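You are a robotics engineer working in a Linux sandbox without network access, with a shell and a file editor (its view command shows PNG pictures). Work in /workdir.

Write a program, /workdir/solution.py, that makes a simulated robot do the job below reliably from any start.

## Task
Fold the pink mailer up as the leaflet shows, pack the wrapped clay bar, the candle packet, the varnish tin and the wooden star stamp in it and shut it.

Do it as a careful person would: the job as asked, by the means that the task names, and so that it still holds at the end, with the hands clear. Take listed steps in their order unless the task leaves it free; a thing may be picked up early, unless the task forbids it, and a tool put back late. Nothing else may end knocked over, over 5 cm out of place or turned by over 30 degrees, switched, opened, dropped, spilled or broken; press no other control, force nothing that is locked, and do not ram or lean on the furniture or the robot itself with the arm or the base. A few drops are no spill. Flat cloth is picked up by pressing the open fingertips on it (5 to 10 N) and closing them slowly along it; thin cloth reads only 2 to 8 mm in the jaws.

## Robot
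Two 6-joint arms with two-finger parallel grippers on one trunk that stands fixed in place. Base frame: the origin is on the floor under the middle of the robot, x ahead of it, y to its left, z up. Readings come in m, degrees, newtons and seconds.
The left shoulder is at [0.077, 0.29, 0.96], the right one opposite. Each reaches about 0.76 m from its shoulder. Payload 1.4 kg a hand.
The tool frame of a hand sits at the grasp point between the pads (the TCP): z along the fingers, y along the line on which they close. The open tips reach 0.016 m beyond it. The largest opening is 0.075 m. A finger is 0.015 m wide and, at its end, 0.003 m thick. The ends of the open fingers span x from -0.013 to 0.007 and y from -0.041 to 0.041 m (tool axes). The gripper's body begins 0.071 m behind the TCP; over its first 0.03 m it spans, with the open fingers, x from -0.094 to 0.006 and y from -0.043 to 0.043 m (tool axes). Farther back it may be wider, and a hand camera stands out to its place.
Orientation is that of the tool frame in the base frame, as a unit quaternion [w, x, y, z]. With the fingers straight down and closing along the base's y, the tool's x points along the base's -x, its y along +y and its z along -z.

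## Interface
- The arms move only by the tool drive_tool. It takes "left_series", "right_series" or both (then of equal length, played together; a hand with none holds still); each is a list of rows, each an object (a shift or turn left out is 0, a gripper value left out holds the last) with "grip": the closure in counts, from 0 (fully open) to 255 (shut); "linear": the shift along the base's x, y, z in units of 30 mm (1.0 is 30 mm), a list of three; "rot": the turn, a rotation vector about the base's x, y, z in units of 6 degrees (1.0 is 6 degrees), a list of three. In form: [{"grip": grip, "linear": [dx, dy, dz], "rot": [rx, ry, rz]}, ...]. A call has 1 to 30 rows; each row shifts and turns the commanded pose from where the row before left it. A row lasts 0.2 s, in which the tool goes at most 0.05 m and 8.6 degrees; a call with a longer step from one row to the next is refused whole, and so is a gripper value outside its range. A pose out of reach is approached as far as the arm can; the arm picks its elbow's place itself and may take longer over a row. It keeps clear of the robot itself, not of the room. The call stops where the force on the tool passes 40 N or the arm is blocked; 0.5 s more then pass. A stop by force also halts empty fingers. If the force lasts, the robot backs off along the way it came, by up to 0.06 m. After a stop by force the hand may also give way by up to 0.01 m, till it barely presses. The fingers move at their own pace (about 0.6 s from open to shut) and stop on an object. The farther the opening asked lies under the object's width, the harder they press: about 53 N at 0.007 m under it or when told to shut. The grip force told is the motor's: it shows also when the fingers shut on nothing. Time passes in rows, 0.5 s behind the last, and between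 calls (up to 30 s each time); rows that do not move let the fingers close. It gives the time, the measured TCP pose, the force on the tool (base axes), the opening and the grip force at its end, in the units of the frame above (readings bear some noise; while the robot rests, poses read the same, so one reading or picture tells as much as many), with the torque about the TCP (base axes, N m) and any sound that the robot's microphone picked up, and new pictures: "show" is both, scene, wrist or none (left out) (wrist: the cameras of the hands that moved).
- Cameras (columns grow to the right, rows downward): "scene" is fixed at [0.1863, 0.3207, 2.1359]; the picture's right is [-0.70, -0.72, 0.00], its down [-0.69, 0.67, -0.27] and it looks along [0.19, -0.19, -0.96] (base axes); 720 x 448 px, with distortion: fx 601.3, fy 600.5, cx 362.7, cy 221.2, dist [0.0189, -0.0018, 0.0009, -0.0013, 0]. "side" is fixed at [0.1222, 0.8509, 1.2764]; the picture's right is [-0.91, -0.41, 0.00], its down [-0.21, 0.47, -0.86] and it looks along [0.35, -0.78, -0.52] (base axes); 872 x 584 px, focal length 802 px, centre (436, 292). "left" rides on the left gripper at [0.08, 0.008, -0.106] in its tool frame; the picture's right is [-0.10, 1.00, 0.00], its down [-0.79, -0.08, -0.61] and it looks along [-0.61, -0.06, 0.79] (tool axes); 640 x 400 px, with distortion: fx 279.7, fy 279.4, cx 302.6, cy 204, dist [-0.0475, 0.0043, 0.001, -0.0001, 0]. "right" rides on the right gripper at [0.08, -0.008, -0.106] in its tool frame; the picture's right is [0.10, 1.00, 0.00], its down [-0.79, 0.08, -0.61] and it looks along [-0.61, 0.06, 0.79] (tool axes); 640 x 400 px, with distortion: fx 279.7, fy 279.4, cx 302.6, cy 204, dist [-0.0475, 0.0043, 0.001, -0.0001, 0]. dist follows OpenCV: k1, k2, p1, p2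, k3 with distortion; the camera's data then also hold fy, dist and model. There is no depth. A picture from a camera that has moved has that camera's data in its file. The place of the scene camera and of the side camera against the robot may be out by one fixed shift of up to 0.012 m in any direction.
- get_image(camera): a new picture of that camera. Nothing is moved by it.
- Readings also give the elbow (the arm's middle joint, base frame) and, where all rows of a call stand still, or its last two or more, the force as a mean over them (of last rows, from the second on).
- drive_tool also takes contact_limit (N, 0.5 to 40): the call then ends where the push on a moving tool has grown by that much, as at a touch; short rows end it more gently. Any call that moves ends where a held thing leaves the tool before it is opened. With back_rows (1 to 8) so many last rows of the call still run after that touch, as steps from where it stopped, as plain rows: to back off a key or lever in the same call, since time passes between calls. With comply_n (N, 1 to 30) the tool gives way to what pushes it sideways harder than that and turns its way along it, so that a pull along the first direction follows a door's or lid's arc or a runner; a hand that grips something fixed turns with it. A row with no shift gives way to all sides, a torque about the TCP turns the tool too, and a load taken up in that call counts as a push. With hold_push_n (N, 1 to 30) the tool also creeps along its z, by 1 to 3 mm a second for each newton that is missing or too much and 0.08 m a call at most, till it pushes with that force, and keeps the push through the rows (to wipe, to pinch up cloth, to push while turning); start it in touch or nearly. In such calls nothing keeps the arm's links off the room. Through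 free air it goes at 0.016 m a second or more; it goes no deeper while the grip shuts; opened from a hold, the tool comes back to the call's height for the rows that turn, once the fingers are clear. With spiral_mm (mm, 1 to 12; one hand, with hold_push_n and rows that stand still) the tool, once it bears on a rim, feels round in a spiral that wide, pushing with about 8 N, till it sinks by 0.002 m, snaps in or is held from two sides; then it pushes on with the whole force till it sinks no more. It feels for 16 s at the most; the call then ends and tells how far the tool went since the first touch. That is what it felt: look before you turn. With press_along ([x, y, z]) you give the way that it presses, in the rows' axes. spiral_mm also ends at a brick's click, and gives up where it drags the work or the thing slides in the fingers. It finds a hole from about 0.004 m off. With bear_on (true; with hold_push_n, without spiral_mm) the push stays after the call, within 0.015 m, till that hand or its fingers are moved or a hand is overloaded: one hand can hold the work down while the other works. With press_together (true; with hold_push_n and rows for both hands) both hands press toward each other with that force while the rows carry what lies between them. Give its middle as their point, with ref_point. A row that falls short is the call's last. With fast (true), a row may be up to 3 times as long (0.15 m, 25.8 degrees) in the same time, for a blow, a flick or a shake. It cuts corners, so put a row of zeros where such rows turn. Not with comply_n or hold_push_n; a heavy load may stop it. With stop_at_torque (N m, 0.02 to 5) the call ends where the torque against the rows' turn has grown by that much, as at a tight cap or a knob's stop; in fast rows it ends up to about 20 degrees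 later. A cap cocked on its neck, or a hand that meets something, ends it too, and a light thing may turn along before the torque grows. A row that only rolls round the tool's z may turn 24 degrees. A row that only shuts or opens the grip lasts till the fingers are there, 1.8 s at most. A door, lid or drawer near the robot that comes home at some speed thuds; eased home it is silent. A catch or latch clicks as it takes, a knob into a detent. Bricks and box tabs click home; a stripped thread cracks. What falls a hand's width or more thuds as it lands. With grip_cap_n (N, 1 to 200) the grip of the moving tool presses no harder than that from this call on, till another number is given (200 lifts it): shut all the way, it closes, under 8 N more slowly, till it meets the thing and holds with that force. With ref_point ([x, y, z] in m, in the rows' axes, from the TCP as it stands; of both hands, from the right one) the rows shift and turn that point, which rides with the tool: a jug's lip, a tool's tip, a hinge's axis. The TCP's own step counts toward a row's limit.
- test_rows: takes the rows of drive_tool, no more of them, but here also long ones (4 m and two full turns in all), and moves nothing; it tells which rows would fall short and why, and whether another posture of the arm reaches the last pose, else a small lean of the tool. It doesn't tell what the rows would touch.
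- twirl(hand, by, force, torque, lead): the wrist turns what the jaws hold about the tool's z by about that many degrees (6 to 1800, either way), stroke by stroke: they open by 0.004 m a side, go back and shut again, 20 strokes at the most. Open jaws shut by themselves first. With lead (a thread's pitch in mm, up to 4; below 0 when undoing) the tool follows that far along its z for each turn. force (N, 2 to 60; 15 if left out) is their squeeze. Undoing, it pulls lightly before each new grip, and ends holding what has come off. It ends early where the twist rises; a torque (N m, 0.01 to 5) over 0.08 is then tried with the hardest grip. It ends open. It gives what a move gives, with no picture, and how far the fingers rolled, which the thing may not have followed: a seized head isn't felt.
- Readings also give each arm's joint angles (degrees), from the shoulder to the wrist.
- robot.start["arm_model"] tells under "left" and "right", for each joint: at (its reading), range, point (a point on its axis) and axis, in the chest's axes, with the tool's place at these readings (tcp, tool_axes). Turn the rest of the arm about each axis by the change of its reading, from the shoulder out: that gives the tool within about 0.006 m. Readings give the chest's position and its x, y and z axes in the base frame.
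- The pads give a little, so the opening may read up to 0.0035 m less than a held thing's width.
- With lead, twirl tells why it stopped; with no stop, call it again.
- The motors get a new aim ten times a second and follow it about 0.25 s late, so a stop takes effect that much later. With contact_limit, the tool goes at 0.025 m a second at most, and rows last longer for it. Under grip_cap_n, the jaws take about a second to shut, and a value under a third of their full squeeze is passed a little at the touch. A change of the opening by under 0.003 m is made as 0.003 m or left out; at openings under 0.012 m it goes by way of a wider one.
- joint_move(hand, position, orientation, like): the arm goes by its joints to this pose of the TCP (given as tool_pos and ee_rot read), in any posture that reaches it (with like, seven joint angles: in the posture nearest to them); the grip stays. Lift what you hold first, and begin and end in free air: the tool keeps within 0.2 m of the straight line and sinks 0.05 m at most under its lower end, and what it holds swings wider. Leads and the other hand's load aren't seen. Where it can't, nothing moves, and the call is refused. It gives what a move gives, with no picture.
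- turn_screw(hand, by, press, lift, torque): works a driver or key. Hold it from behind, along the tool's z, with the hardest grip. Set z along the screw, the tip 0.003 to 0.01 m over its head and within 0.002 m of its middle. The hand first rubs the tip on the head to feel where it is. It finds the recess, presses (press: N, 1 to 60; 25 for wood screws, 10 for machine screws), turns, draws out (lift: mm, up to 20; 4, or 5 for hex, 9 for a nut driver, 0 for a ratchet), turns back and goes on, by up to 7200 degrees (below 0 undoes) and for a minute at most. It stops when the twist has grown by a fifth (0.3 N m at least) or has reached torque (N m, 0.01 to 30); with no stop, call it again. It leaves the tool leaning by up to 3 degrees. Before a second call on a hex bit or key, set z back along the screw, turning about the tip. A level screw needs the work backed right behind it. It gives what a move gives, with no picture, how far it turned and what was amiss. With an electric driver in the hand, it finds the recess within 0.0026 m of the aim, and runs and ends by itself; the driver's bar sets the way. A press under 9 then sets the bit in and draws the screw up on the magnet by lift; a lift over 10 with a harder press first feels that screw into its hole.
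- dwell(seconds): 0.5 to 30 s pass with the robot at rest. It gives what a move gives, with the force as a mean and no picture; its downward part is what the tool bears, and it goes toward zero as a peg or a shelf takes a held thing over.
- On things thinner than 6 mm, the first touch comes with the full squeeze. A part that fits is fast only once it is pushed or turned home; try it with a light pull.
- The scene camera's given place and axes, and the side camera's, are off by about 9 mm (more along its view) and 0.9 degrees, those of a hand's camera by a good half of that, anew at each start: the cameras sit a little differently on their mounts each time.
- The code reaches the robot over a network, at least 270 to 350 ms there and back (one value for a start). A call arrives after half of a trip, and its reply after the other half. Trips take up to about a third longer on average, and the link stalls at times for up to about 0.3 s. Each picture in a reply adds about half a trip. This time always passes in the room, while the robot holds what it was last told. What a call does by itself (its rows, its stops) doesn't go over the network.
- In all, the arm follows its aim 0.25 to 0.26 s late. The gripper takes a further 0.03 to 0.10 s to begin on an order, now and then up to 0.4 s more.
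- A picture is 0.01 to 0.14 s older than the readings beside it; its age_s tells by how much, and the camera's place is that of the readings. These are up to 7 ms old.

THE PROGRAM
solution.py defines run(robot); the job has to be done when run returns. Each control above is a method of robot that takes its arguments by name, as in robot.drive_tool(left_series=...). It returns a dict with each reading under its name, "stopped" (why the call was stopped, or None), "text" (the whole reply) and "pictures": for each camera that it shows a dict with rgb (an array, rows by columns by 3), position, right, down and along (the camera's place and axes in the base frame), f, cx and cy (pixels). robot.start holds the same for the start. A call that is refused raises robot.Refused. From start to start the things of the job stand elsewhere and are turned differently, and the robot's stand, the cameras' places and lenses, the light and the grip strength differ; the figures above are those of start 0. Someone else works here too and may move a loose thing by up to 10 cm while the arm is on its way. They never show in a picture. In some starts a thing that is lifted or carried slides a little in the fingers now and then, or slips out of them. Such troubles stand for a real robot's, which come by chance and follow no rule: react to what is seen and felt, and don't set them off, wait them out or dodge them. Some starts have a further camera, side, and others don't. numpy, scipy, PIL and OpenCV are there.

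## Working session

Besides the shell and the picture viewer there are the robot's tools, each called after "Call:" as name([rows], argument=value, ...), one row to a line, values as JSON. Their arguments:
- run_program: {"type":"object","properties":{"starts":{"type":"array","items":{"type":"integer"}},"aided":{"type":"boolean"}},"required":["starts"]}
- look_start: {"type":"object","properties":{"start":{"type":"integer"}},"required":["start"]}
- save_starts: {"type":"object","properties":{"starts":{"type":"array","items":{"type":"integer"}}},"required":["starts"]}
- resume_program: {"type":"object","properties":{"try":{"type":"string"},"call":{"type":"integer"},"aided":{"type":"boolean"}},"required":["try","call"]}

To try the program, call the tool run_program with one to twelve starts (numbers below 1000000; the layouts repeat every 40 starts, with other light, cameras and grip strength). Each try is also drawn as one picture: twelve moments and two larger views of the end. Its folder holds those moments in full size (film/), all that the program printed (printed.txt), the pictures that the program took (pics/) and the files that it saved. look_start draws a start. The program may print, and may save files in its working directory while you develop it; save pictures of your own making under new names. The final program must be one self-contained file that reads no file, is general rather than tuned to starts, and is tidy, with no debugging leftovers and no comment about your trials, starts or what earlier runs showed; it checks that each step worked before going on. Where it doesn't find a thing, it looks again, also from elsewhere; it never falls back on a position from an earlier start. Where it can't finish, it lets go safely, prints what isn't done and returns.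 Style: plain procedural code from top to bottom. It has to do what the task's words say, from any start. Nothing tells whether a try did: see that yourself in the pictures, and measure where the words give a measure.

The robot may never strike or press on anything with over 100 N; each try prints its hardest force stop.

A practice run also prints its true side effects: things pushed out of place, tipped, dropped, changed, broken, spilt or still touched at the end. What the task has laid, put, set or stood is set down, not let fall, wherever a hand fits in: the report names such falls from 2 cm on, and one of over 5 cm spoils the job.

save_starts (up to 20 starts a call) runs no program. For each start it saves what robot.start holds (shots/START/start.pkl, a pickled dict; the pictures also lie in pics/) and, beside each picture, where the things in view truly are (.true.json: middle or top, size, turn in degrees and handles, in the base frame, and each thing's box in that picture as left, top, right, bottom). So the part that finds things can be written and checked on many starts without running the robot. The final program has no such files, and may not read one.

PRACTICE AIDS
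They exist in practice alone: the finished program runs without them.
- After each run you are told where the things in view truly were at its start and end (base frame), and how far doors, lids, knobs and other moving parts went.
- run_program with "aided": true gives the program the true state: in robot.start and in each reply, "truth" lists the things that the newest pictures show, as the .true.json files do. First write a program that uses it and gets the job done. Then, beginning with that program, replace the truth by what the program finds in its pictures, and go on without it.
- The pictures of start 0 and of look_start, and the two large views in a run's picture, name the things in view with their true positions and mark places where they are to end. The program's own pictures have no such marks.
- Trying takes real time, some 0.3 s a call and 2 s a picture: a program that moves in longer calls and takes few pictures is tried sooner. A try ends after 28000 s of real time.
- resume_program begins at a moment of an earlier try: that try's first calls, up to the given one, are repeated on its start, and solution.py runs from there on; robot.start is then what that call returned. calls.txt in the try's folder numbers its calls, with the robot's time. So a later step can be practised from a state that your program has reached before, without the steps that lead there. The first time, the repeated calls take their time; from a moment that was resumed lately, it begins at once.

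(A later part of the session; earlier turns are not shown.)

```bash
cd /workdir && cat src/b_things.py src/c_things.py dev/hooks.py dev/o.sh dev/dry.py dev/ed.py tmp/ck.py
```

```text
# ---------------------------------------------------------------- the table and what is on it

GRID = 5.0


def chart(views, test):
    """The share of the pictures in which each place on the table passes a test."""
    votes = sum(from_above(view, np.dstack([test(view), np.ones_like(view["hidden"])]) * (view["hidden"] == 0)[..., None], GRID, 0)[0]
                for view in views)
    return votes[..., 0] / np.maximum(votes[..., 1], 0.5), votes[..., 1] > 0.5


def cells(points):
    """Column and row in a chart."""
    return np.round((np.asarray(points)[..., 1::-1] + [800, 50]) / GRID).astype(np.int32)


def places(mask):
    return np.argwhere(mask) * GRID - [50, 800]


def footprint(box, margin, folds=None):
    mask = draw(panel_poses(box, folds or {}), (int(1050 / GRID), int(1600 / GRID)), cells)
    return cv2.distanceTransform(1 - mask, cv2.DIST_L2, 5) * GRID <= margin


def find_table(views, box):
    """Note the table's near edge, and how much bare table there is about each place."""
    share, seen = chart(views, is_table)
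    blank = footprint(box, 12)
    middle = slice(*cells([[0, box[1] - 450], [0, box[1] + 450]])[:, 0].clip(0))
    counted = (seen & ~blank)[:, middle]
    rows = (share[:, middle] * counted).sum(1) / np.maximum(counted.sum(1), 20)
    near = max(range(*cells([[130, 0], [placed(box, [0, 55, 0])[0] - 40, 0]])[:, 1]), key=lambda i: rows[i:i + 10].mean() ** 3 - rows[i - 4:i].mean() ** 3)
    S["edge"] = near * GRID - 50
    bare = cv2.medianBlur(((share > 0.45) | blank).astype(np.uint8), 5)
    for item in S["items"].values():
        cv2.circle(bare, cells(item).tolist(), int(60 / GRID), 1, -1)
    bare[:near] = 0
    S["bare"] = cv2.distanceTransform(bare, cv2.DIST_L2, 5) * GRID


def find_leaflet(view, box):
    """Note where the leaflet stands, by the lowest of its pink drawings; False where they are not seen."""
    pink = (chart([view], is_pink)[0] > 0.6) & ~footprint(box, 12)
    points = places(cv2.morphologyEx(pink.astype(np.uint8), cv2.MORPH_OPEN, np.ones((3, 3))))
    points = points[(points[:, 0] > box[0] + 100) & (np.abs(points[:, 1] - box[1]) < 500)]
    if len(points) < 150:
        return False
    cream = np.log(view["grey"]) - 2 * view["tint"][..., 1]
    lines, feet = np.mgrid[-4:5:8, -180:181:10, 0:1].reshape(3, 2, -1).transpose(1, 2, 0), []
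    for angle in range(-20, 21):
        depth, across = (points @ about_z(angle)[:2, :2]).T
        across = across[depth < depth.min() + 70]
        feet += [(*about_z(angle)[:2, :2] @ [depth.min() - gap, (across.min() + across.max()) / 2], angle) for gap in range(6, 36, 4)]
    S["leaflet"] = np.array(max(feet, key=lambda foot: np.diff(sample(cream, project(view, placed(foot, lines))), axis=0).clip(-0.3, 0.3).sum()))
    S["fixtures"] = placed(S["leaflet"], [(0.45 * way, y, 0.89 * way) for way in range(0, 321, 20) for y in range(-220, 221, 20)])
    return True


COMPASS = np.array([about_z(angle)[:2, 0] for angle in range(0, 360, 15)])


def on_level(view, pixel, height):
    """The point at a height over the table that a pixel shows."""
    ideal = cv2.undistortPoints(np.array([[(pixel - view["centre"]) / view["focus"]]], float), np.eye(3), view["lens"])[0, 0]
    place, sight = view["pose"][0], view["pose"][1] @ np.r_[ideal, 1]
    return place + sight * (TABLE + height - place[2]) / min(sight[2], -1e-3)


def hulls_of(mask):
    joined = cv2.morphologyEx(mask.astype(np.uint8), cv2.MORPH_CLOSE, np.ones((5, 5)))
    hulls = [cv2.convexHull(contour)[:, 0] for contour in cv2.findContours(joined, cv2.RETR_EXTERNAL, cv2.CHAIN_APPROX_SIMPLE)[0]]
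    return [hull for hull in hulls if cv2.contourArea(hull) > 50]


def find_item(view, name, near, within, floor=0.0):
    """The pose of a thing that the picture shows whole, no further than that from a place; or None."""
    tint, labelled = np.array(ITEMS[name][4]), ITEMS[name][5]
    strength = view["tint"] @ tint * (view["grey"] > 22)
    strength *= strength > 0.85 * np.linalg.norm(view["tint"], axis=2)
    patches = [(hull, coloured) for coloured in (strength > 0.12, strength > 0.24) for hull in hulls_of(coloured)]
    shape, best = np.vstack([flat(item_outline(name)) + (floor + z) * UP for z in ITEMS[name][2:4]]), (np.inf, None)
    for hull, coloured in patches:
        middle = on_level(view, (hull.min(0) + hull.max(0)) / 2, floor + 12)
        if np.linalg.norm(middle[:2] - near[:2]) > within or middle[0] < 120:
            continue
        expected = cv2.contourArea(cv2.convexHull(project(view, placed([*middle[:2], 0], shape)).astype(np.float32)))
        filled = coloured[cv2.fillConvexPoly(np.zeros_like(view["hidden"]), hull, 1) > 0].mean()
        if not 0.5 < cv2.contourArea(hull) / expected < 1.8 or (filled > 0.9 if labelled else filled < 0.7):
            continue
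        spans = (hull @ COMPASS.T).max(0) + 0.3
        pixel = np.linalg.norm(middle - view["pose"][0]) / view["focus"][0]

        def errors(x):
            return np.r_[(project(view, placed(x, shape)) @ COMPASS.T).max(0) + x[3] - spans, 2 * x[3], 0.003 * x[2]]
        start = min(([*middle[:2], angle, 0] for angle in range(-90, 90, 15)), key=lambda x: np.square(errors(x)).sum())
        x = fit(errors, start, 4, 1.0, 2)[0]
        misfit = np.sqrt(np.mean(errors(x) ** 2)) / (0.7 + 1.0 / pixel)
        if misfit < 1:
            best = min(best, (misfit + np.linalg.norm(x[:2] - near[:2]) / 500, x[:3]), key=lambda found: found[0])
    return best[1]


# ---------------------------------------------------------------- carrying the things

CARRY = 34.0        # just high enough to pass over the others
# Where each thing lies in the mailer, clear of the lid's wings, and the hand's pitch that fits between the walls there.
PACKED = {"clay bar": (-27, 24, 23), "candle packet": (-27, -25, 17), "varnish tin": (39, 24, 23), "star stamp": (39, -25, 17)}


def in_mailer(points):
    return (np.asarray(points)[..., :2] - S["box"][:2]) @ about_z(S["box"][2])[:2, :2]


def floor_under(item):
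    return CARD * (np.abs(in_mailer(item)) < [90, 56]).all()


def is_packed(name):
    return (np.abs(in_mailer(placed(S["items"][name], flat(item_outline(name)))) - [0, 4]) < [69, 55]).all()


def look_for(name, views=None):
    """Find a thing in the pictures at hand, or else with the hands' cameras, wherever it has got to."""
    near = S["items"].get(name, S["box"])
    targets = [placed(near, [0, 0, 0])] + [np.array([x, y, TABLE]) for x in (380, 600) for y in (330, -330)]
    searches = [overviews("left" if target[1] > 0 else "right", target) for target in targets]
    for view in chained(views or [look("scene")], *searches):
        item = find_item(view, name, near, 560)
        if item is not None:
            S["items"][name] = item
            return
    raise Setback("the " + name + " is not in sight")


def span_of(name, item, heading):
    """How wide a thing is between the pads of a hand with this heading."""
    outline = item_outline(name) @ about_z(item[2] - heading)[:2, :2].T
    rim = np.linspace(outline, np.roll(outline, 1, 0), 40).reshape(-1, 2)
    return np.ptp(rim[np.abs(rim[:, 0]) < 8, 1])


def around_item(name, item, heading, pitch, lift=0.0, back=0.0):
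    """A waypoint with the open jaws on either side of a thing, or so far above and back from there."""
    axes, slant = attitude(heading, pitch), np.sin(np.radians(pitch))
    tip = placed([*item[:2], heading], [5 * slant, 0, floor_under(item) + 7 + 4 * abs(slant) + lift])
    return to(tip - back * axes[:, 2], axes, min(span_of(name, item, heading) + (14 if floor_under(item) else 28), OPEN), free=back > 0)


def grips(name, item, for_packing):
    """The ways to take a thing, best first, each as hand, heading and pitch."""
    oblong, options = ITEMS[name][0] > ITEMS[name][1], []
    turns = range(0, 360, 15) if name == "varnish tin" else (90, 270) if for_packing and oblong else range(0, 360, 90)
    skews, pitches = ([0], [PACKED[name][2]]) if for_packing else ([0, -20, 20, -40, 40], [20, 5, 35, -12, 44, 52, -28])
    for hand, quarter, skew, pitch in product(HANDS, turns, skews, pitches):
        heading, way = item[2] + quarter + skew, item[:2] - S[hand]["point"][0][:2]
        off = abs(wrap(heading - bearing(way)))
        if off < 112 and np.linalg.norm(way) < 720 and (span := span_of(name, item, heading)) < 64:
            options.append((off / 60 + abs(pitch - 20) / 25 + abs(skew) / 10 + (span > 50)
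                            + abs(item[1] - 300 * SIDE[hand]) / 100, hand, heading, pitch))
    around = {hand: surroundings(hand, name) for hand in HANDS}
    for _, hand, heading, pitch in sorted(options):
        if all(is_free(hand, around_item(name, item, heading, pitch, *off), around[hand], -4 if floor_under(item) else 3)
               for off in ((0, 0), (CARRY, 0), (35, 45))):
            yield hand, heading, pitch


def pick_up(name, plan):
    """Look closely at a thing and grip it as the plan says; gives the hand and what the plan gave."""
    for _ in range(4):
        hand, heading, pitch, goal = plan(name)
        expected = S["items"][name]
        item = find_item(glance(hand, around_item(name, expected, heading, pitch, 35, 45)), name, expected, 130, floor_under(expected))
        item = note('item', name, hand, item)
        if item is None:
            stand_aside(hand)
            look_for(name)
            continue
        S["items"][name] = item
        alike = {"varnish tin": 1e-6, "star stamp": 90}.get(name, 180)
        twist = (item[2] - expected[2] + alike / 2) % alike - alike / 2
        if np.linalg.norm(item[:2] - expected[:2]) < 20 and abs(twist) < 15:
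            break
    else:
        raise Setback("the " + name + " is not where it was seen")
    way, span = around_item(name, item, heading + twist, pitch), span_of(name, item, heading + twist)
    drive(hand, to(way["tip"] + 22 * UP, way["axes"], way["width"]), step=12, rest=1)
    drive(hand, to(way["tip"] - 0.7 * astray(hand) * [1, 1, 0]), step=6, rest=2)
    rep('down', hand)
    insist(astray(hand)[2] < 7, "a finger has landed on the " + name)
    drive(hand, to(width=min(span + 8, OPEN)), rest=1)
    drive(hand, to(width=0), rest=7, grip_cap_n=15)
    rep('grip', hand)
    insist(opening(hand) > ITEMS[name][1] - 6, "the jaws have missed the " + name)
    from_item = (tip_now(hand)[0] - placed(item, [0, 0, floor_under(item)])) @ about_z(heading + twist)
    S["load"] = (name, from_item * [1, 0, 1], pitch, wrap(item[2] - heading - twist), opening(hand))
    return hand, goal


def bearing_load(goal, lift, **manner):
    """A waypoint with the gripped thing so far above a place, given with the hand's heading."""
    _, from_item, pitch, _, _ = S["load"]
    return to(placed(goal, from_item + lift * UP), attitude(goal[2], pitch), **manner)


def carry(hand, way):
    name, _, _, _, width = S["load"]
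    drive(hand, [to(tip_meant(hand)[0] + CARRY * UP, step=12)] + way, step=22, rest=1)
    rep('carried', hand)
    insist(opening(hand) > width - 12, "the " + name + " has slipped out of the jaws")


def set_down(hand, goal):
    name, _, _, twist, width = S["load"]
    aim = goal - np.r_[0.7 * astray(hand)[:2], 0]
    drive(hand, [bearing_load(aim, floor_under(goal) + 6, step=6), bearing_load(aim, floor_under(goal) - 1, push=-2 * UP, step=3)], rest=2)
    rep('set', hand)
    drive(hand, to(), rest=1)
    drive(hand, to(width=min(width + 11, OPEN)), rest=3, grip_cap_n=200)
    S["load"] = None
    drive(hand, to(tip_meant(hand)[0] + 85 * UP), step=12)
    S["items"][name] = goal + [0, 0, twist]


def plan_parking(name):
    """A grip on a thing, and a bare place out of the way to which it can be carried and taken again from."""
    item = S["items"][name]
    spots = places((S["bare"] > 62) & (S["out of the way"] > 48))
    spots = spots[(spots % 20 == [10, 0]).all(1)]
    for neighbour in set(S["items"]) - {name}:
        spots = spots[np.linalg.norm(spots - S["items"][neighbour][:2], axis=1) > 100]
    for hand, heading, pitch in islice(grips(name, item, False), 12):
        shoulder, around = S[hand]["point"][0][:2], surroundings(hand, name)
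        best = np.array([np.clip(340 + 3 * pitch, S["edge"] + 60, 480), 380 * SIDE[hand]])
        for spot in sorted(spots, key=lambda p: np.linalg.norm(p - best) + 0.3 * np.linalg.norm(p - item[:2]))[:120:3]:
            for swing in wrap(bearing(spot - shoulder) - heading) + np.array([45, -45, 0]):
                change = np.r_[spot - item[:2], swing]
                stages = (around_item(name, item + k * change, heading + k * swing, pitch, lift)
                          for k, lift in [(1, 0), (1, 85)] + [(k, CARRY) for k in np.arange(0.1, 1, 0.1)])
                if abs(swing) < 170 and all(is_free(hand, way, around, 3) for way in stages) and any(grips(name, item + change, True)):
                    return hand, heading, pitch, np.r_[spot, heading + swing]
    raise Setback("there is no way to move the " + name)


def park(name):
    hand, goal = pick_up(name, plan_parking)
    carry(hand, [bearing_load(goal, CARRY), bearing_load(goal, 16, step=8)])
    set_down(hand, goal)
    item = find_item(look(hand), name, goal, 60)
    insist(item is not None, "the " + name + " is not where it was put")
    S["items"][name] = note('item', name, hand, item)


def plan_packing(name):
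    grip = next(grips(name, S["items"][name], True), None)
    insist(grip, "the " + name + " cannot be gripped as it lies")
    return *grip, np.r_[placed(S["box"], [*PACKED[name][:2], 0])[:2], S["box"][2] + 90]


def put_in(name):
    """Carry a thing low to the side of the box, over its wall and to its place; see that the box is still there."""
    hand, goal = pick_up(name, plan_packing)
    gate = [np.r_[placed(S["box"], [-SIDE[hand] * x, -10, 0])[:2], goal[2]] for x in (215, 145)]
    way = [] if floor_under(S["items"][name]) else [bearing_load(gate[0], CARRY + 4), bearing_load(gate[1], 80), bearing_load(goal, 80)]
    carry(hand, way + [bearing_load(goal, 30, step=10)])
    set_down(hand, goal)


# ======================= DEV
import sys, os, pickle, time, glob, traceback
np.set_printoptions(precision=1, suppress=True, linewidth=220)
SHORT={'left wall top':'LT','left inner wall':'LI','left outer wall':'LO','left front ear':'LFE','left back ear':'LBE','front wall':'F','back wall':'B','left lid wing':'LW','right front ear':'RFE','lid':'LID','tuck flap':'TK','right lid wing':'RW','right back ear':'RBE','right outer wall':'RO','right wall top':'RT','right inner wall':'RI'}
FOLD={'front wall':'front','back wall':'back','lid':'lid','tuck flap':'tuck'}
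for s_ in HANDS: FOLD.update({f'{s_} front ear':f'{s_} front ear',f'{s_} back ear':f'{s_} back ear',f'{s_} outer wall':f'{s_} wall',f'{s_} wall top':f'{s_} top',f'{s_} inner wall':f'{s_} inner',f'{s_} lid wing':f'{s_} wing'})
ABBR={v: SHORT[k] for k, v in FOLD.items()}
TRUE_NAME={'clay bar':'wrapped clay bar','candle packet':'candle packet','varnish tin':'varnish tin','star stamp':'wooden star stamp'}
< truncated lines 280-315 >
...2])
    return np.r_[b0[:2] + about_z(da)[:2, :2] @ (p[:2] - t0[:2]), wrap(p[2] + da)]
def tbox():
    return gauged(D['T']['pink mailer'])
def tfolds(age=3):
    return {v: D['T']['pink mailer '+k]['now'] for k, v in FOLD.items() if D['T'].get('pink mailer '+k, {}).get('n', -9) >= D['n'] - age}
def angles():
    if 'pink mailer' not in D['T']: return ''
    m = D['T']['pink mailer']; e = change_to(S['box'], tbox()); e[:2] = e[:2] @ about_z(S['box'][2])[:2, :2]
    return f"dM{e.round().astype(int)} t{m['tilt']:.0f} " + ' '.join(f"{ABBR[n]}={v:.0f}" for n, v in tfolds(len(OPT['cams'].split()) - 1).items() if abs(v) > 2.5 and (not OPT['only'] or ABBR[n] in OPT['only'].split()))
def local(p, box=None):
    box = S['box'] if box is None else box
    return (np.asarray(p) - [box[0], box[1], TABLE]) @ about_z(box[2])
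def felt(h):
    arm = S[h]; q = read_joints(h); place, axes, points, lines = chain(arm, q)
    J = np.cross(lines, place + axes @ TIP - points) / 1000
    tau = np.radians(arm['aim'] - q - arm['bias']) * STIFFNESS
    w = 1 / (np.radians(arm['dead']) * STIFFNESS)
    return np.linalg.lstsq(J * w[:, None], tau * w, rcond=None)[0]
def rep(tag, *hands, pic=None):
    pic = pic if OPT['pics'] and D['T'] else None
    if pic:
        for c in OPT['cams'].split(): call('get_image', camera=c)
    o = f"[{D['n']}] {tag}"
    for h in hands:
        t, a = tip_now(h); m, b = tip_meant(h); Q = about_z(S['box'][2])
        o += f" |{h[0]} {local(t).round().astype(int)} e{((t-m)@Q).round().astype(int)} F{(felt(h)@Q).round().astype(int)} w{S['reply'][h+'_width']*1000:.1f}"
    print(o, '|', angles() if pic else '')
def dump(kind, **what):
    D['k'] += 1
    pickle.dump(what, open(f'v_{D["k"]:03d}_{kind}.pkl', 'wb'))
    return D['k']
_find_item = find_item
def find_item(view, name, near, within, floor=0.0):
    D_last['item'] = (view, name, np.array(near), within, floor)
    return _find_item(view, name, near, within, floor)
D_last = {}
def note(kind, *a):
    aided = 'pink mailer' in D['T']
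    if kind == 'survey':
        if aided:
            D.pop('gauge', None); t = tbox(); D['gauge'] = (S['box'].copy(), t)
        rim = rims(panel_poses((0, 0, 0), {}), [0, 0, 1e5])[0] - TABLE * UP
        res = [f"{v['name'][0]}{len(m[0])}:{np.sqrt(np.mean(misses(v, placed(b, rim), m, camera_pose(S[v['name']], v['q'])) ** 2)):.1f}" for v, m, b in S['sightings']]
        print('survey', S['box'], 'true', t if aided else '', ' '.join(res), 'tips', list(S['fingertips']))
    if kind == 'inspect':
        views, doubtful, seen = a
        truth = (tbox(), tfolds()) if aided else None
        k = dump('inspect', views=[packed_view(v) for v in views], box=S['box'], folds=S['folds'], doubtful=doubtful, seen=seen, truth=truth, items=S['items'], step=D['step'])
        o, bad = f"[{D['n']}] inspect v{k} ", seen is None
        if seen is None: o += 'NONE '
        elif aided:
            e = change_to(seen[0], truth[0]); off = {ABBR[n]: round(v - truth[1].get(n, v)) for n, v in seen[1].items()}
            o += f"err{e} " + ' '.join(f'{n}{v:+d}' for n, v in off.items() if abs(v) > 5)
            bad = np.abs(e / [4, 4, 2.5]).max() > 1 or max(map(abs, off.values()), default=0) > 20
        else: o += f'{seen[0]} ' + ' '.join(f'{ABBR[n]}={v:.0f}' for n, v in seen[1].items())
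        if aided: o += f' || {truth[0]} ' + ' '.join(f'{ABBR[n]}={v:.0f}' for n, v in truth[1].items() if abs(v) > 2.5)
        if aided and bad and OPT['lean']:
            seen = truth[0], {n: truth[1].get(n, fold(n)) for n in [*S['folds'], *doubtful]}; o += ' SUBST'
        print(o)
        return seen
    if kind == 'item':
        name, hand, item = a
        truth = gauged(D['T'][TRUE_NAME[name]]) if TRUE_NAME[name] in D['T'] else None
        k = dump('item', view=packed_view(D_last['item'][0]), args=D_last['item'][1:], item=item, truth=truth)
        o = f"[{D['n']}] item v{k} {name} {hand} {item}"
        if item is not None and truth is not None:
            sym = {'varnish tin': 1e-6, 'star stamp': 90}.get(name, 180)
            o += f' err{np.r_[item[:2] - truth[:2], (item[2] - truth[2] + sym / 2) % sym - sym / 2]}'
        elif truth is not None:
            o += f' true{truth}'
            if OPT['lean']: item = truth; o += ' SUBST'
        print(o)
        return item
    if kind == 'packed':
        name = a[0]; t = D['T'].get(TRUE_NAME[name])
        print(f"[{D['n']}] packed {name} {in_mailer(S['items'][name])} {wrap(S['items'][name][2] - S['box'][2]):.0f}", f"true {local(np.r_[gauged(t)[:2], t['centre'][2] * 1000], tbox())} {wrap(gauged(t)[2] - tbox()[2]):.0f}" if t else '')
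    if kind == 'setback':
        print('   at', '>'.join(f'{f.name}:{f.lineno}' for f in traceback.extract_tb(a[0].__traceback__)[1:] if f.name not in ('insist', 'drive', 'send', 'move')))
        rep('setback', *HANDS, pic='scene') if S['box'] is not None else None
        D['setbacks'] = D.get('setbacks', 0) + 1
        if OPT['tries'] is not None and D['setbacks'] > OPT['tries']: raise SystemExit
_persist = persist
def persist(step, *arguments):
    D_last['i'] = i = D_last.get('i', -1) + 1
    if i < D['step']: return
    if i >= OPT['stop']: checkpoint(f'{i:02d}'); raise SystemExit
    if i > D['step'] or not i:
        D['step'] = i
        if i: checkpoint(f'{i:02d}')
    print('##', i, step.__name__, *arguments)
    _persist(step, *arguments)
    if step.__name__ == 'get_ready': print('edge', S['edge'], 'leaflet', S['leaflet'], 'B', S['sideways'], 'A', S['station'], {n[:3]: v.round() for n, v in S['items'].items()})
_run, _set_up = run, set_up_arms
def run(robot):
    global set_up_arms
    sys.stdout = open('out.txt', 'w', buffering=1)
    for t in robot.start.get('truth') or []: D['T'][t['name']] = t
    if robot.start['clock'] > 0.3: set_up_arms = restore
    try: _run(robot)
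    except SystemExit: print('stopped early'); return
    except Exception: print(traceback.format_exc()); return
    rep('END', pic='scene'); print('clock', S['reply']['clock'], 'cpu', time.process_time())
#!/bin/bash
# o.sh RUN START|x [from-step] [to-step]
[ $2 = x ] && L=$(ls -d /workdir/runs/$1_start*) || L=/workdir/runs/$1_start$2
for d in $L; do echo "=== ${d##*/}"; awk -v a=${3:-0} -v b=${4:-99} '/^## /{s=$2} (s>=a && s<=b) || /^(Trace|  File|[A-Za-z]*Error)/' $d/out.txt | grep -v "^== " | grep -E "${G:-.}" | grep -vE "${X:-^$}" | head -${N:-400} | sed -E 's/ +/ /g; s/\[ /[/g; s/; the commanded pose.*//; s/\(the readings.*//; s/\. /  /g; s/\.\]/]/g; s/ +/ /g; s/ t0 / /' | cut -c1-${W:-200}; done
"""dry run of the whole job on the layouts: perfect robot, true vision; reports setbacks, joint room and gaps"""
import sys, pickle, os, numpy as np, traceback, time, glob, json
os.environ.update(OMP_NUM_THREADS='1', OPENBLAS_NUM_THREADS='1')
G = {'__name__': 'x'}; exec(compile(open('/workdir/dev/sol.py').read(), 'sol.py', 'exec'), G)
np.set_printoptions(precision=1, suppress=True, linewidth=220)
S, HANDS, Setback = G['S'], G['HANDS'], G['Setback']; worst = {}; D = {}
TN={'clay bar':'wrapped clay bar','candle packet':'candle packet','varnish tin':'varnish tin','star stamp':'wooden star stamp'}
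def truth(s):
    T={}
    for f in glob.glob(f'/workdir/shots/{s}/pics/*.true.json'):
        d=json.load(open(f)); d=d if isinstance(d,list) else d.get('things',d)
        for t in d: T[t['name']]=t
    return T
def pose(t): return np.array([t['centre'][0]*1000,t['centre'][1]*1000,t['yaw']])
def mark(k, v, tag=''):
    if v < worst.get(k, (1e9,))[0]: worst[k] = (round(float(v), 1), tag)
def where(n=3):
    return '>'.join([f'{f.name}:{f.lineno}' for f in traceback.extract_stack() if f.filename == 'sol.py' and f.name not in ('move', 'drive', 'send', 'run', 'persist')][-n:])
def local(p): return (np.asarray(p) - [*S['box'][:2], 740]) @ G['about_z'](S['box'][2])
def send(aims, show=None, **options):
    tag = where(2); qs = {h: S[h].get('dry', S[h]['aim']) for h in HANDS}; ws = {h: S[h]['width'] for h in HANDS}
    fix = G['cKDTree'](S['fixtures'])
    items = [n for n in S['items'] if n not in D.get('in', []) and not any(f in where(9) for f in ('park', 'put_in'))]
    its = G['cKDTree'](np.vstack([G['placed'](S['items'][n], G['SPECKLES'][n]) for n in items] + [np.zeros((1, 3))]))
    for k, poses in enumerate(zip(*aims.values())):
        for h, (p, a, w) in zip(aims, poses):
            qs[h] = G['solve'](S[h], p, a, qs[h])[0]; ws[h] = w; S[h]['dry'] = qs[h]; S[h]['sent'] = (p, a)
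            room = np.minimum(qs[h] - S[h]['limits'][:, 0], S[h]['limits'][:, 1] - qs[h])
            if room.min() < 3: mark(f'room {tag}', room.min(), f'{h} J{room.argmin()+1}')
        if k % 2: continue
        b = {h: G['balls'](S[h], qs[h], ws[h]) for h in HANDS}
        g = G['cdist'](b['left'][:, :3], b['right'][:, :3]) - b['left'][:, 3:] - b['right'][:, 3]; i = np.unravel_index(g.argmin(), g.shape)
        if g.min() < 8: mark(f'arms {tag}', g.min(), str(tuple(map(int, i))))
        for h in aims:
            low = b[h][6:][b[h][6:, 2] - b[h][6:, 3] < 925]
            if len(low) and (low[:, 0] - low[:, 3]).min() < 172: mark(f'body {tag}', (low[:, 0] - low[:, 3]).min() - 170, h)
            d = (fix.query(b[h][4:, :3], distance_upper_bound=100)[0] - b[h][4:, 3]).min()
            if d < 12: mark(f'leaflet {tag}', d, h)
            d = (its.query(b[h][4:, :3], distance_upper_bound=100)[0] - b[h][4:, 3]).min()
            if d < 6: mark(f'items {tag}', d, h)
    D['rows'] += len(next(iter(aims.values()))) + 5
    for h in aims:
        t = G['balls'](S[h], S[h]['q'], S[h]['width'])[:-22]
        if (t[:, 2] - t[:, 3]).min() < 742: mark(f'table {tag}', (t[:, 2] - t[:, 3]).min() - 740, h)
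_route = G['find_route']
def find_route(hand, goal, width):
    t = time.time(); r = _route(hand, goal, width)
    if r[1] > 8: mark(f'route {where(4)[:-22]}', -r[1], f'{hand} {time.time() - t:.0f}s')
    return r
_insist = G['insist']
def insist(holds, fault):
    if any(w in fault for w in ('clear way', 'cannot')): _insist(holds, fault)
def survey():
    for hand in HANDS:
        n = 0
        for stance in G['SURVEY']:
            way = G['viewpoint'](hand, G['placed'](S['box'], [0, 40, 0]), *stance)
            if way is not None: n += 1; G['drive'](hand, way)
        if n < 6: mark(f'survey {hand} {where(1)}', n)
        G['stand_aside'](hand)
    S['scene'] = D['view']['pose']
    return [D['view']]
def inspect(hand, *doubtful):
    if not any(True for _ in G['overviews'](hand, G['placed'](S['box'], [0, 30, 40]))): raise Setback('no overview')
def glance(hand, way): G['drive'](hand, way); return True
def look_for(name, views=None):
    if name not in S['items']:
        S['items'][name] = pose(D['T'][TN[name]]) if TN[name] in D['T'] else S['box'] + [0, 400 * (1 if name[0] == 'c' else -1), 0]
def find_blank(): S['box'] = pose(D['T']['pink mailer']); G['find_leaflet'](D['view'], S['box'])
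def persist(step, *a):
    t = time.time(); r = D['rows']
    try: step(*a)
    except Setback as e:
        D['fail'] = f'{step.__name__}{a}: {e} ' + '>'.join(f'{f.name}:{f.lineno}' for f in traceback.extract_tb(e.__traceback__)[2:] if f.name not in ('move', 'drive', 'insist', '_insist', 'leg_length', '<genexpr>', '<listcomp>')); raise
    if VERBOSE: print('  ', step.__name__, a, D['rows'] - r, f'{time.time() - t:.1f}s', S['box'])
    if step.__name__ == 'pack': D.setdefault('in', []).append(a[0])
    if step.__name__ == STOP: raise SystemExit
def counted(name):
    f = G[name]
    def g(*a): D[name] = D.get(name, 0) + 1; return f(*a)
    G[name] = g
_chart = G['chart']
def chart(views, test):
    share, seen = _chart(views, test)
    if test is G['is_table']:
        fill = np.zeros(seen.shape, bool); fill[(D['edge'] + 50) // 5:170, (800 - 540) // 5:(800 + 490) // 5] = True
        share = np.where(fill & (~seen | (G['cv2'].dilate((~seen).astype(np.uint8), np.ones((15, 15))) > 0)), 1, share)
    return share, seen
_table = G['find_table']
def find_table(views, box):
    G['chart'] = _chart; _table(views, box); D['edge'] = int(S['edge']); G['chart'] = chart; _table(views, box); S['edge'] = D['edge']; G['chart'] = _chart
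G['find_table'] = find_table
counted('park'); counted('slide_blank')
nothing = lambda *a, **k: None
G.update(send=send, rep=nothing, note=lambda k, *a: a[-1], learn_friction=nothing, anchor=nothing, call=lambda *a, **k: S['reply'], find_route=find_route, insist=insist, survey=survey, inspect=inspect,
         glance=glance, look_for=look_for, find_blank=find_blank, persist=persist, look=nothing, fixed_views=lambda: [D['view']], find_item=lambda view, name, near, *a: S['items'][name], print=nothing)
_set_up, _read = G['set_up_arms'], G['read_joints']
def set_up_arms(robot):
    G['read_joints'] = _read; _set_up(robot)
    v = G['view_of']('scene', robot.start['pictures']['scene'])
    r = G['fit_camera'](v, pose(D['T']['pink mailer']), (24,16,10,6,3,3), np.array([1,1,1,12,12,12.]))
    if r: v['pose'] = r[0]
    D['view'] = v; G['read_joints'] = lambda h: S[h]['q'].copy()
G.update(set_up_arms=set_up_arms, opening=lambda h: 30.0)
args = sys.argv[1:]; VERBOSE = '-v' in args; STOP = next((a[2:] for a in args if a.startswith('-s')), None)
for s in [int(a) for a in args if a[0] != '-']:
    class R: start = pickle.load(open(f'/workdir/shots/{s}/start.pkl', 'rb'))
    D.clear(); D.update(T=truth(s), rows=0); worst.clear(); t0 = time.time()
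    try: G['run'](R)
    except SystemExit: pass
    print(s, 'box', pose(D['T']['pink mailer']).round(), 'edge', S['edge'], 'B', S.get('sideways'), 'A', S['station'][0].round() if 'station' in S else '', 'rows', D['rows'], 'parks', D.get('park', 0), 'slides', D.get('slide_blank', 0), f'{time.time()-t0:.0f}s')
    if 'fail' in D: print('   FAIL', D['fail'])
    for k, v in worst.items(): print('    ', k, *v)
    sys.stdout.flush()
def edit(p, *pairs):
    p = '/workdir/src/' + p + '.py' if '/' not in p else p
    s=open(p).read()
    for a,b in pairs:
        assert s.count(a)==1, (p, a, s.count(a))
        s=s.replace(a,b)
    open(p,'w').write(s)
def between(p, a, b, new):
    p = '/workdir/src/' + p + '.py' if '/' not in p else p
    s=open(p).read(); i=s.index(a); j=s.index(b, i) if b else len(s)
    open(p,'w').write(s[:i]+new+s[j:])
import sys, pickle, glob
sys.path.insert(0, '/workdir/dev')
from sol import *
import sol
np.set_printoptions(precision=1, suppress=True, linewidth=200)
def load(run, start, step):
    f = glob.glob(f'/workdir/runs/{run}_start{start}/ck_{step:02d}_*.pkl')[0]
    keep, d = pickle.load(open(f, 'rb')); S.clear(); S.update(keep); return d
def gap(hand, way, names=None):
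    q, room = joints_for(S[hand], way['tip'], way['axes'])
    b = balls(S[hand], q, way['width'] if way['width'] is not None else 0)
    poses = panel_poses(S['box'], S['folds'])
    out = {}
    for n in names or PANELS:
        pts = SPECKLES[n] @ poses[n][0].T + poses[n][1]
        d = cdist(b[:, :3], pts).min(1) - b[:, 3]
        out[n] = (round(d.min()), int(d.argmin()))
    return round(room), out
```

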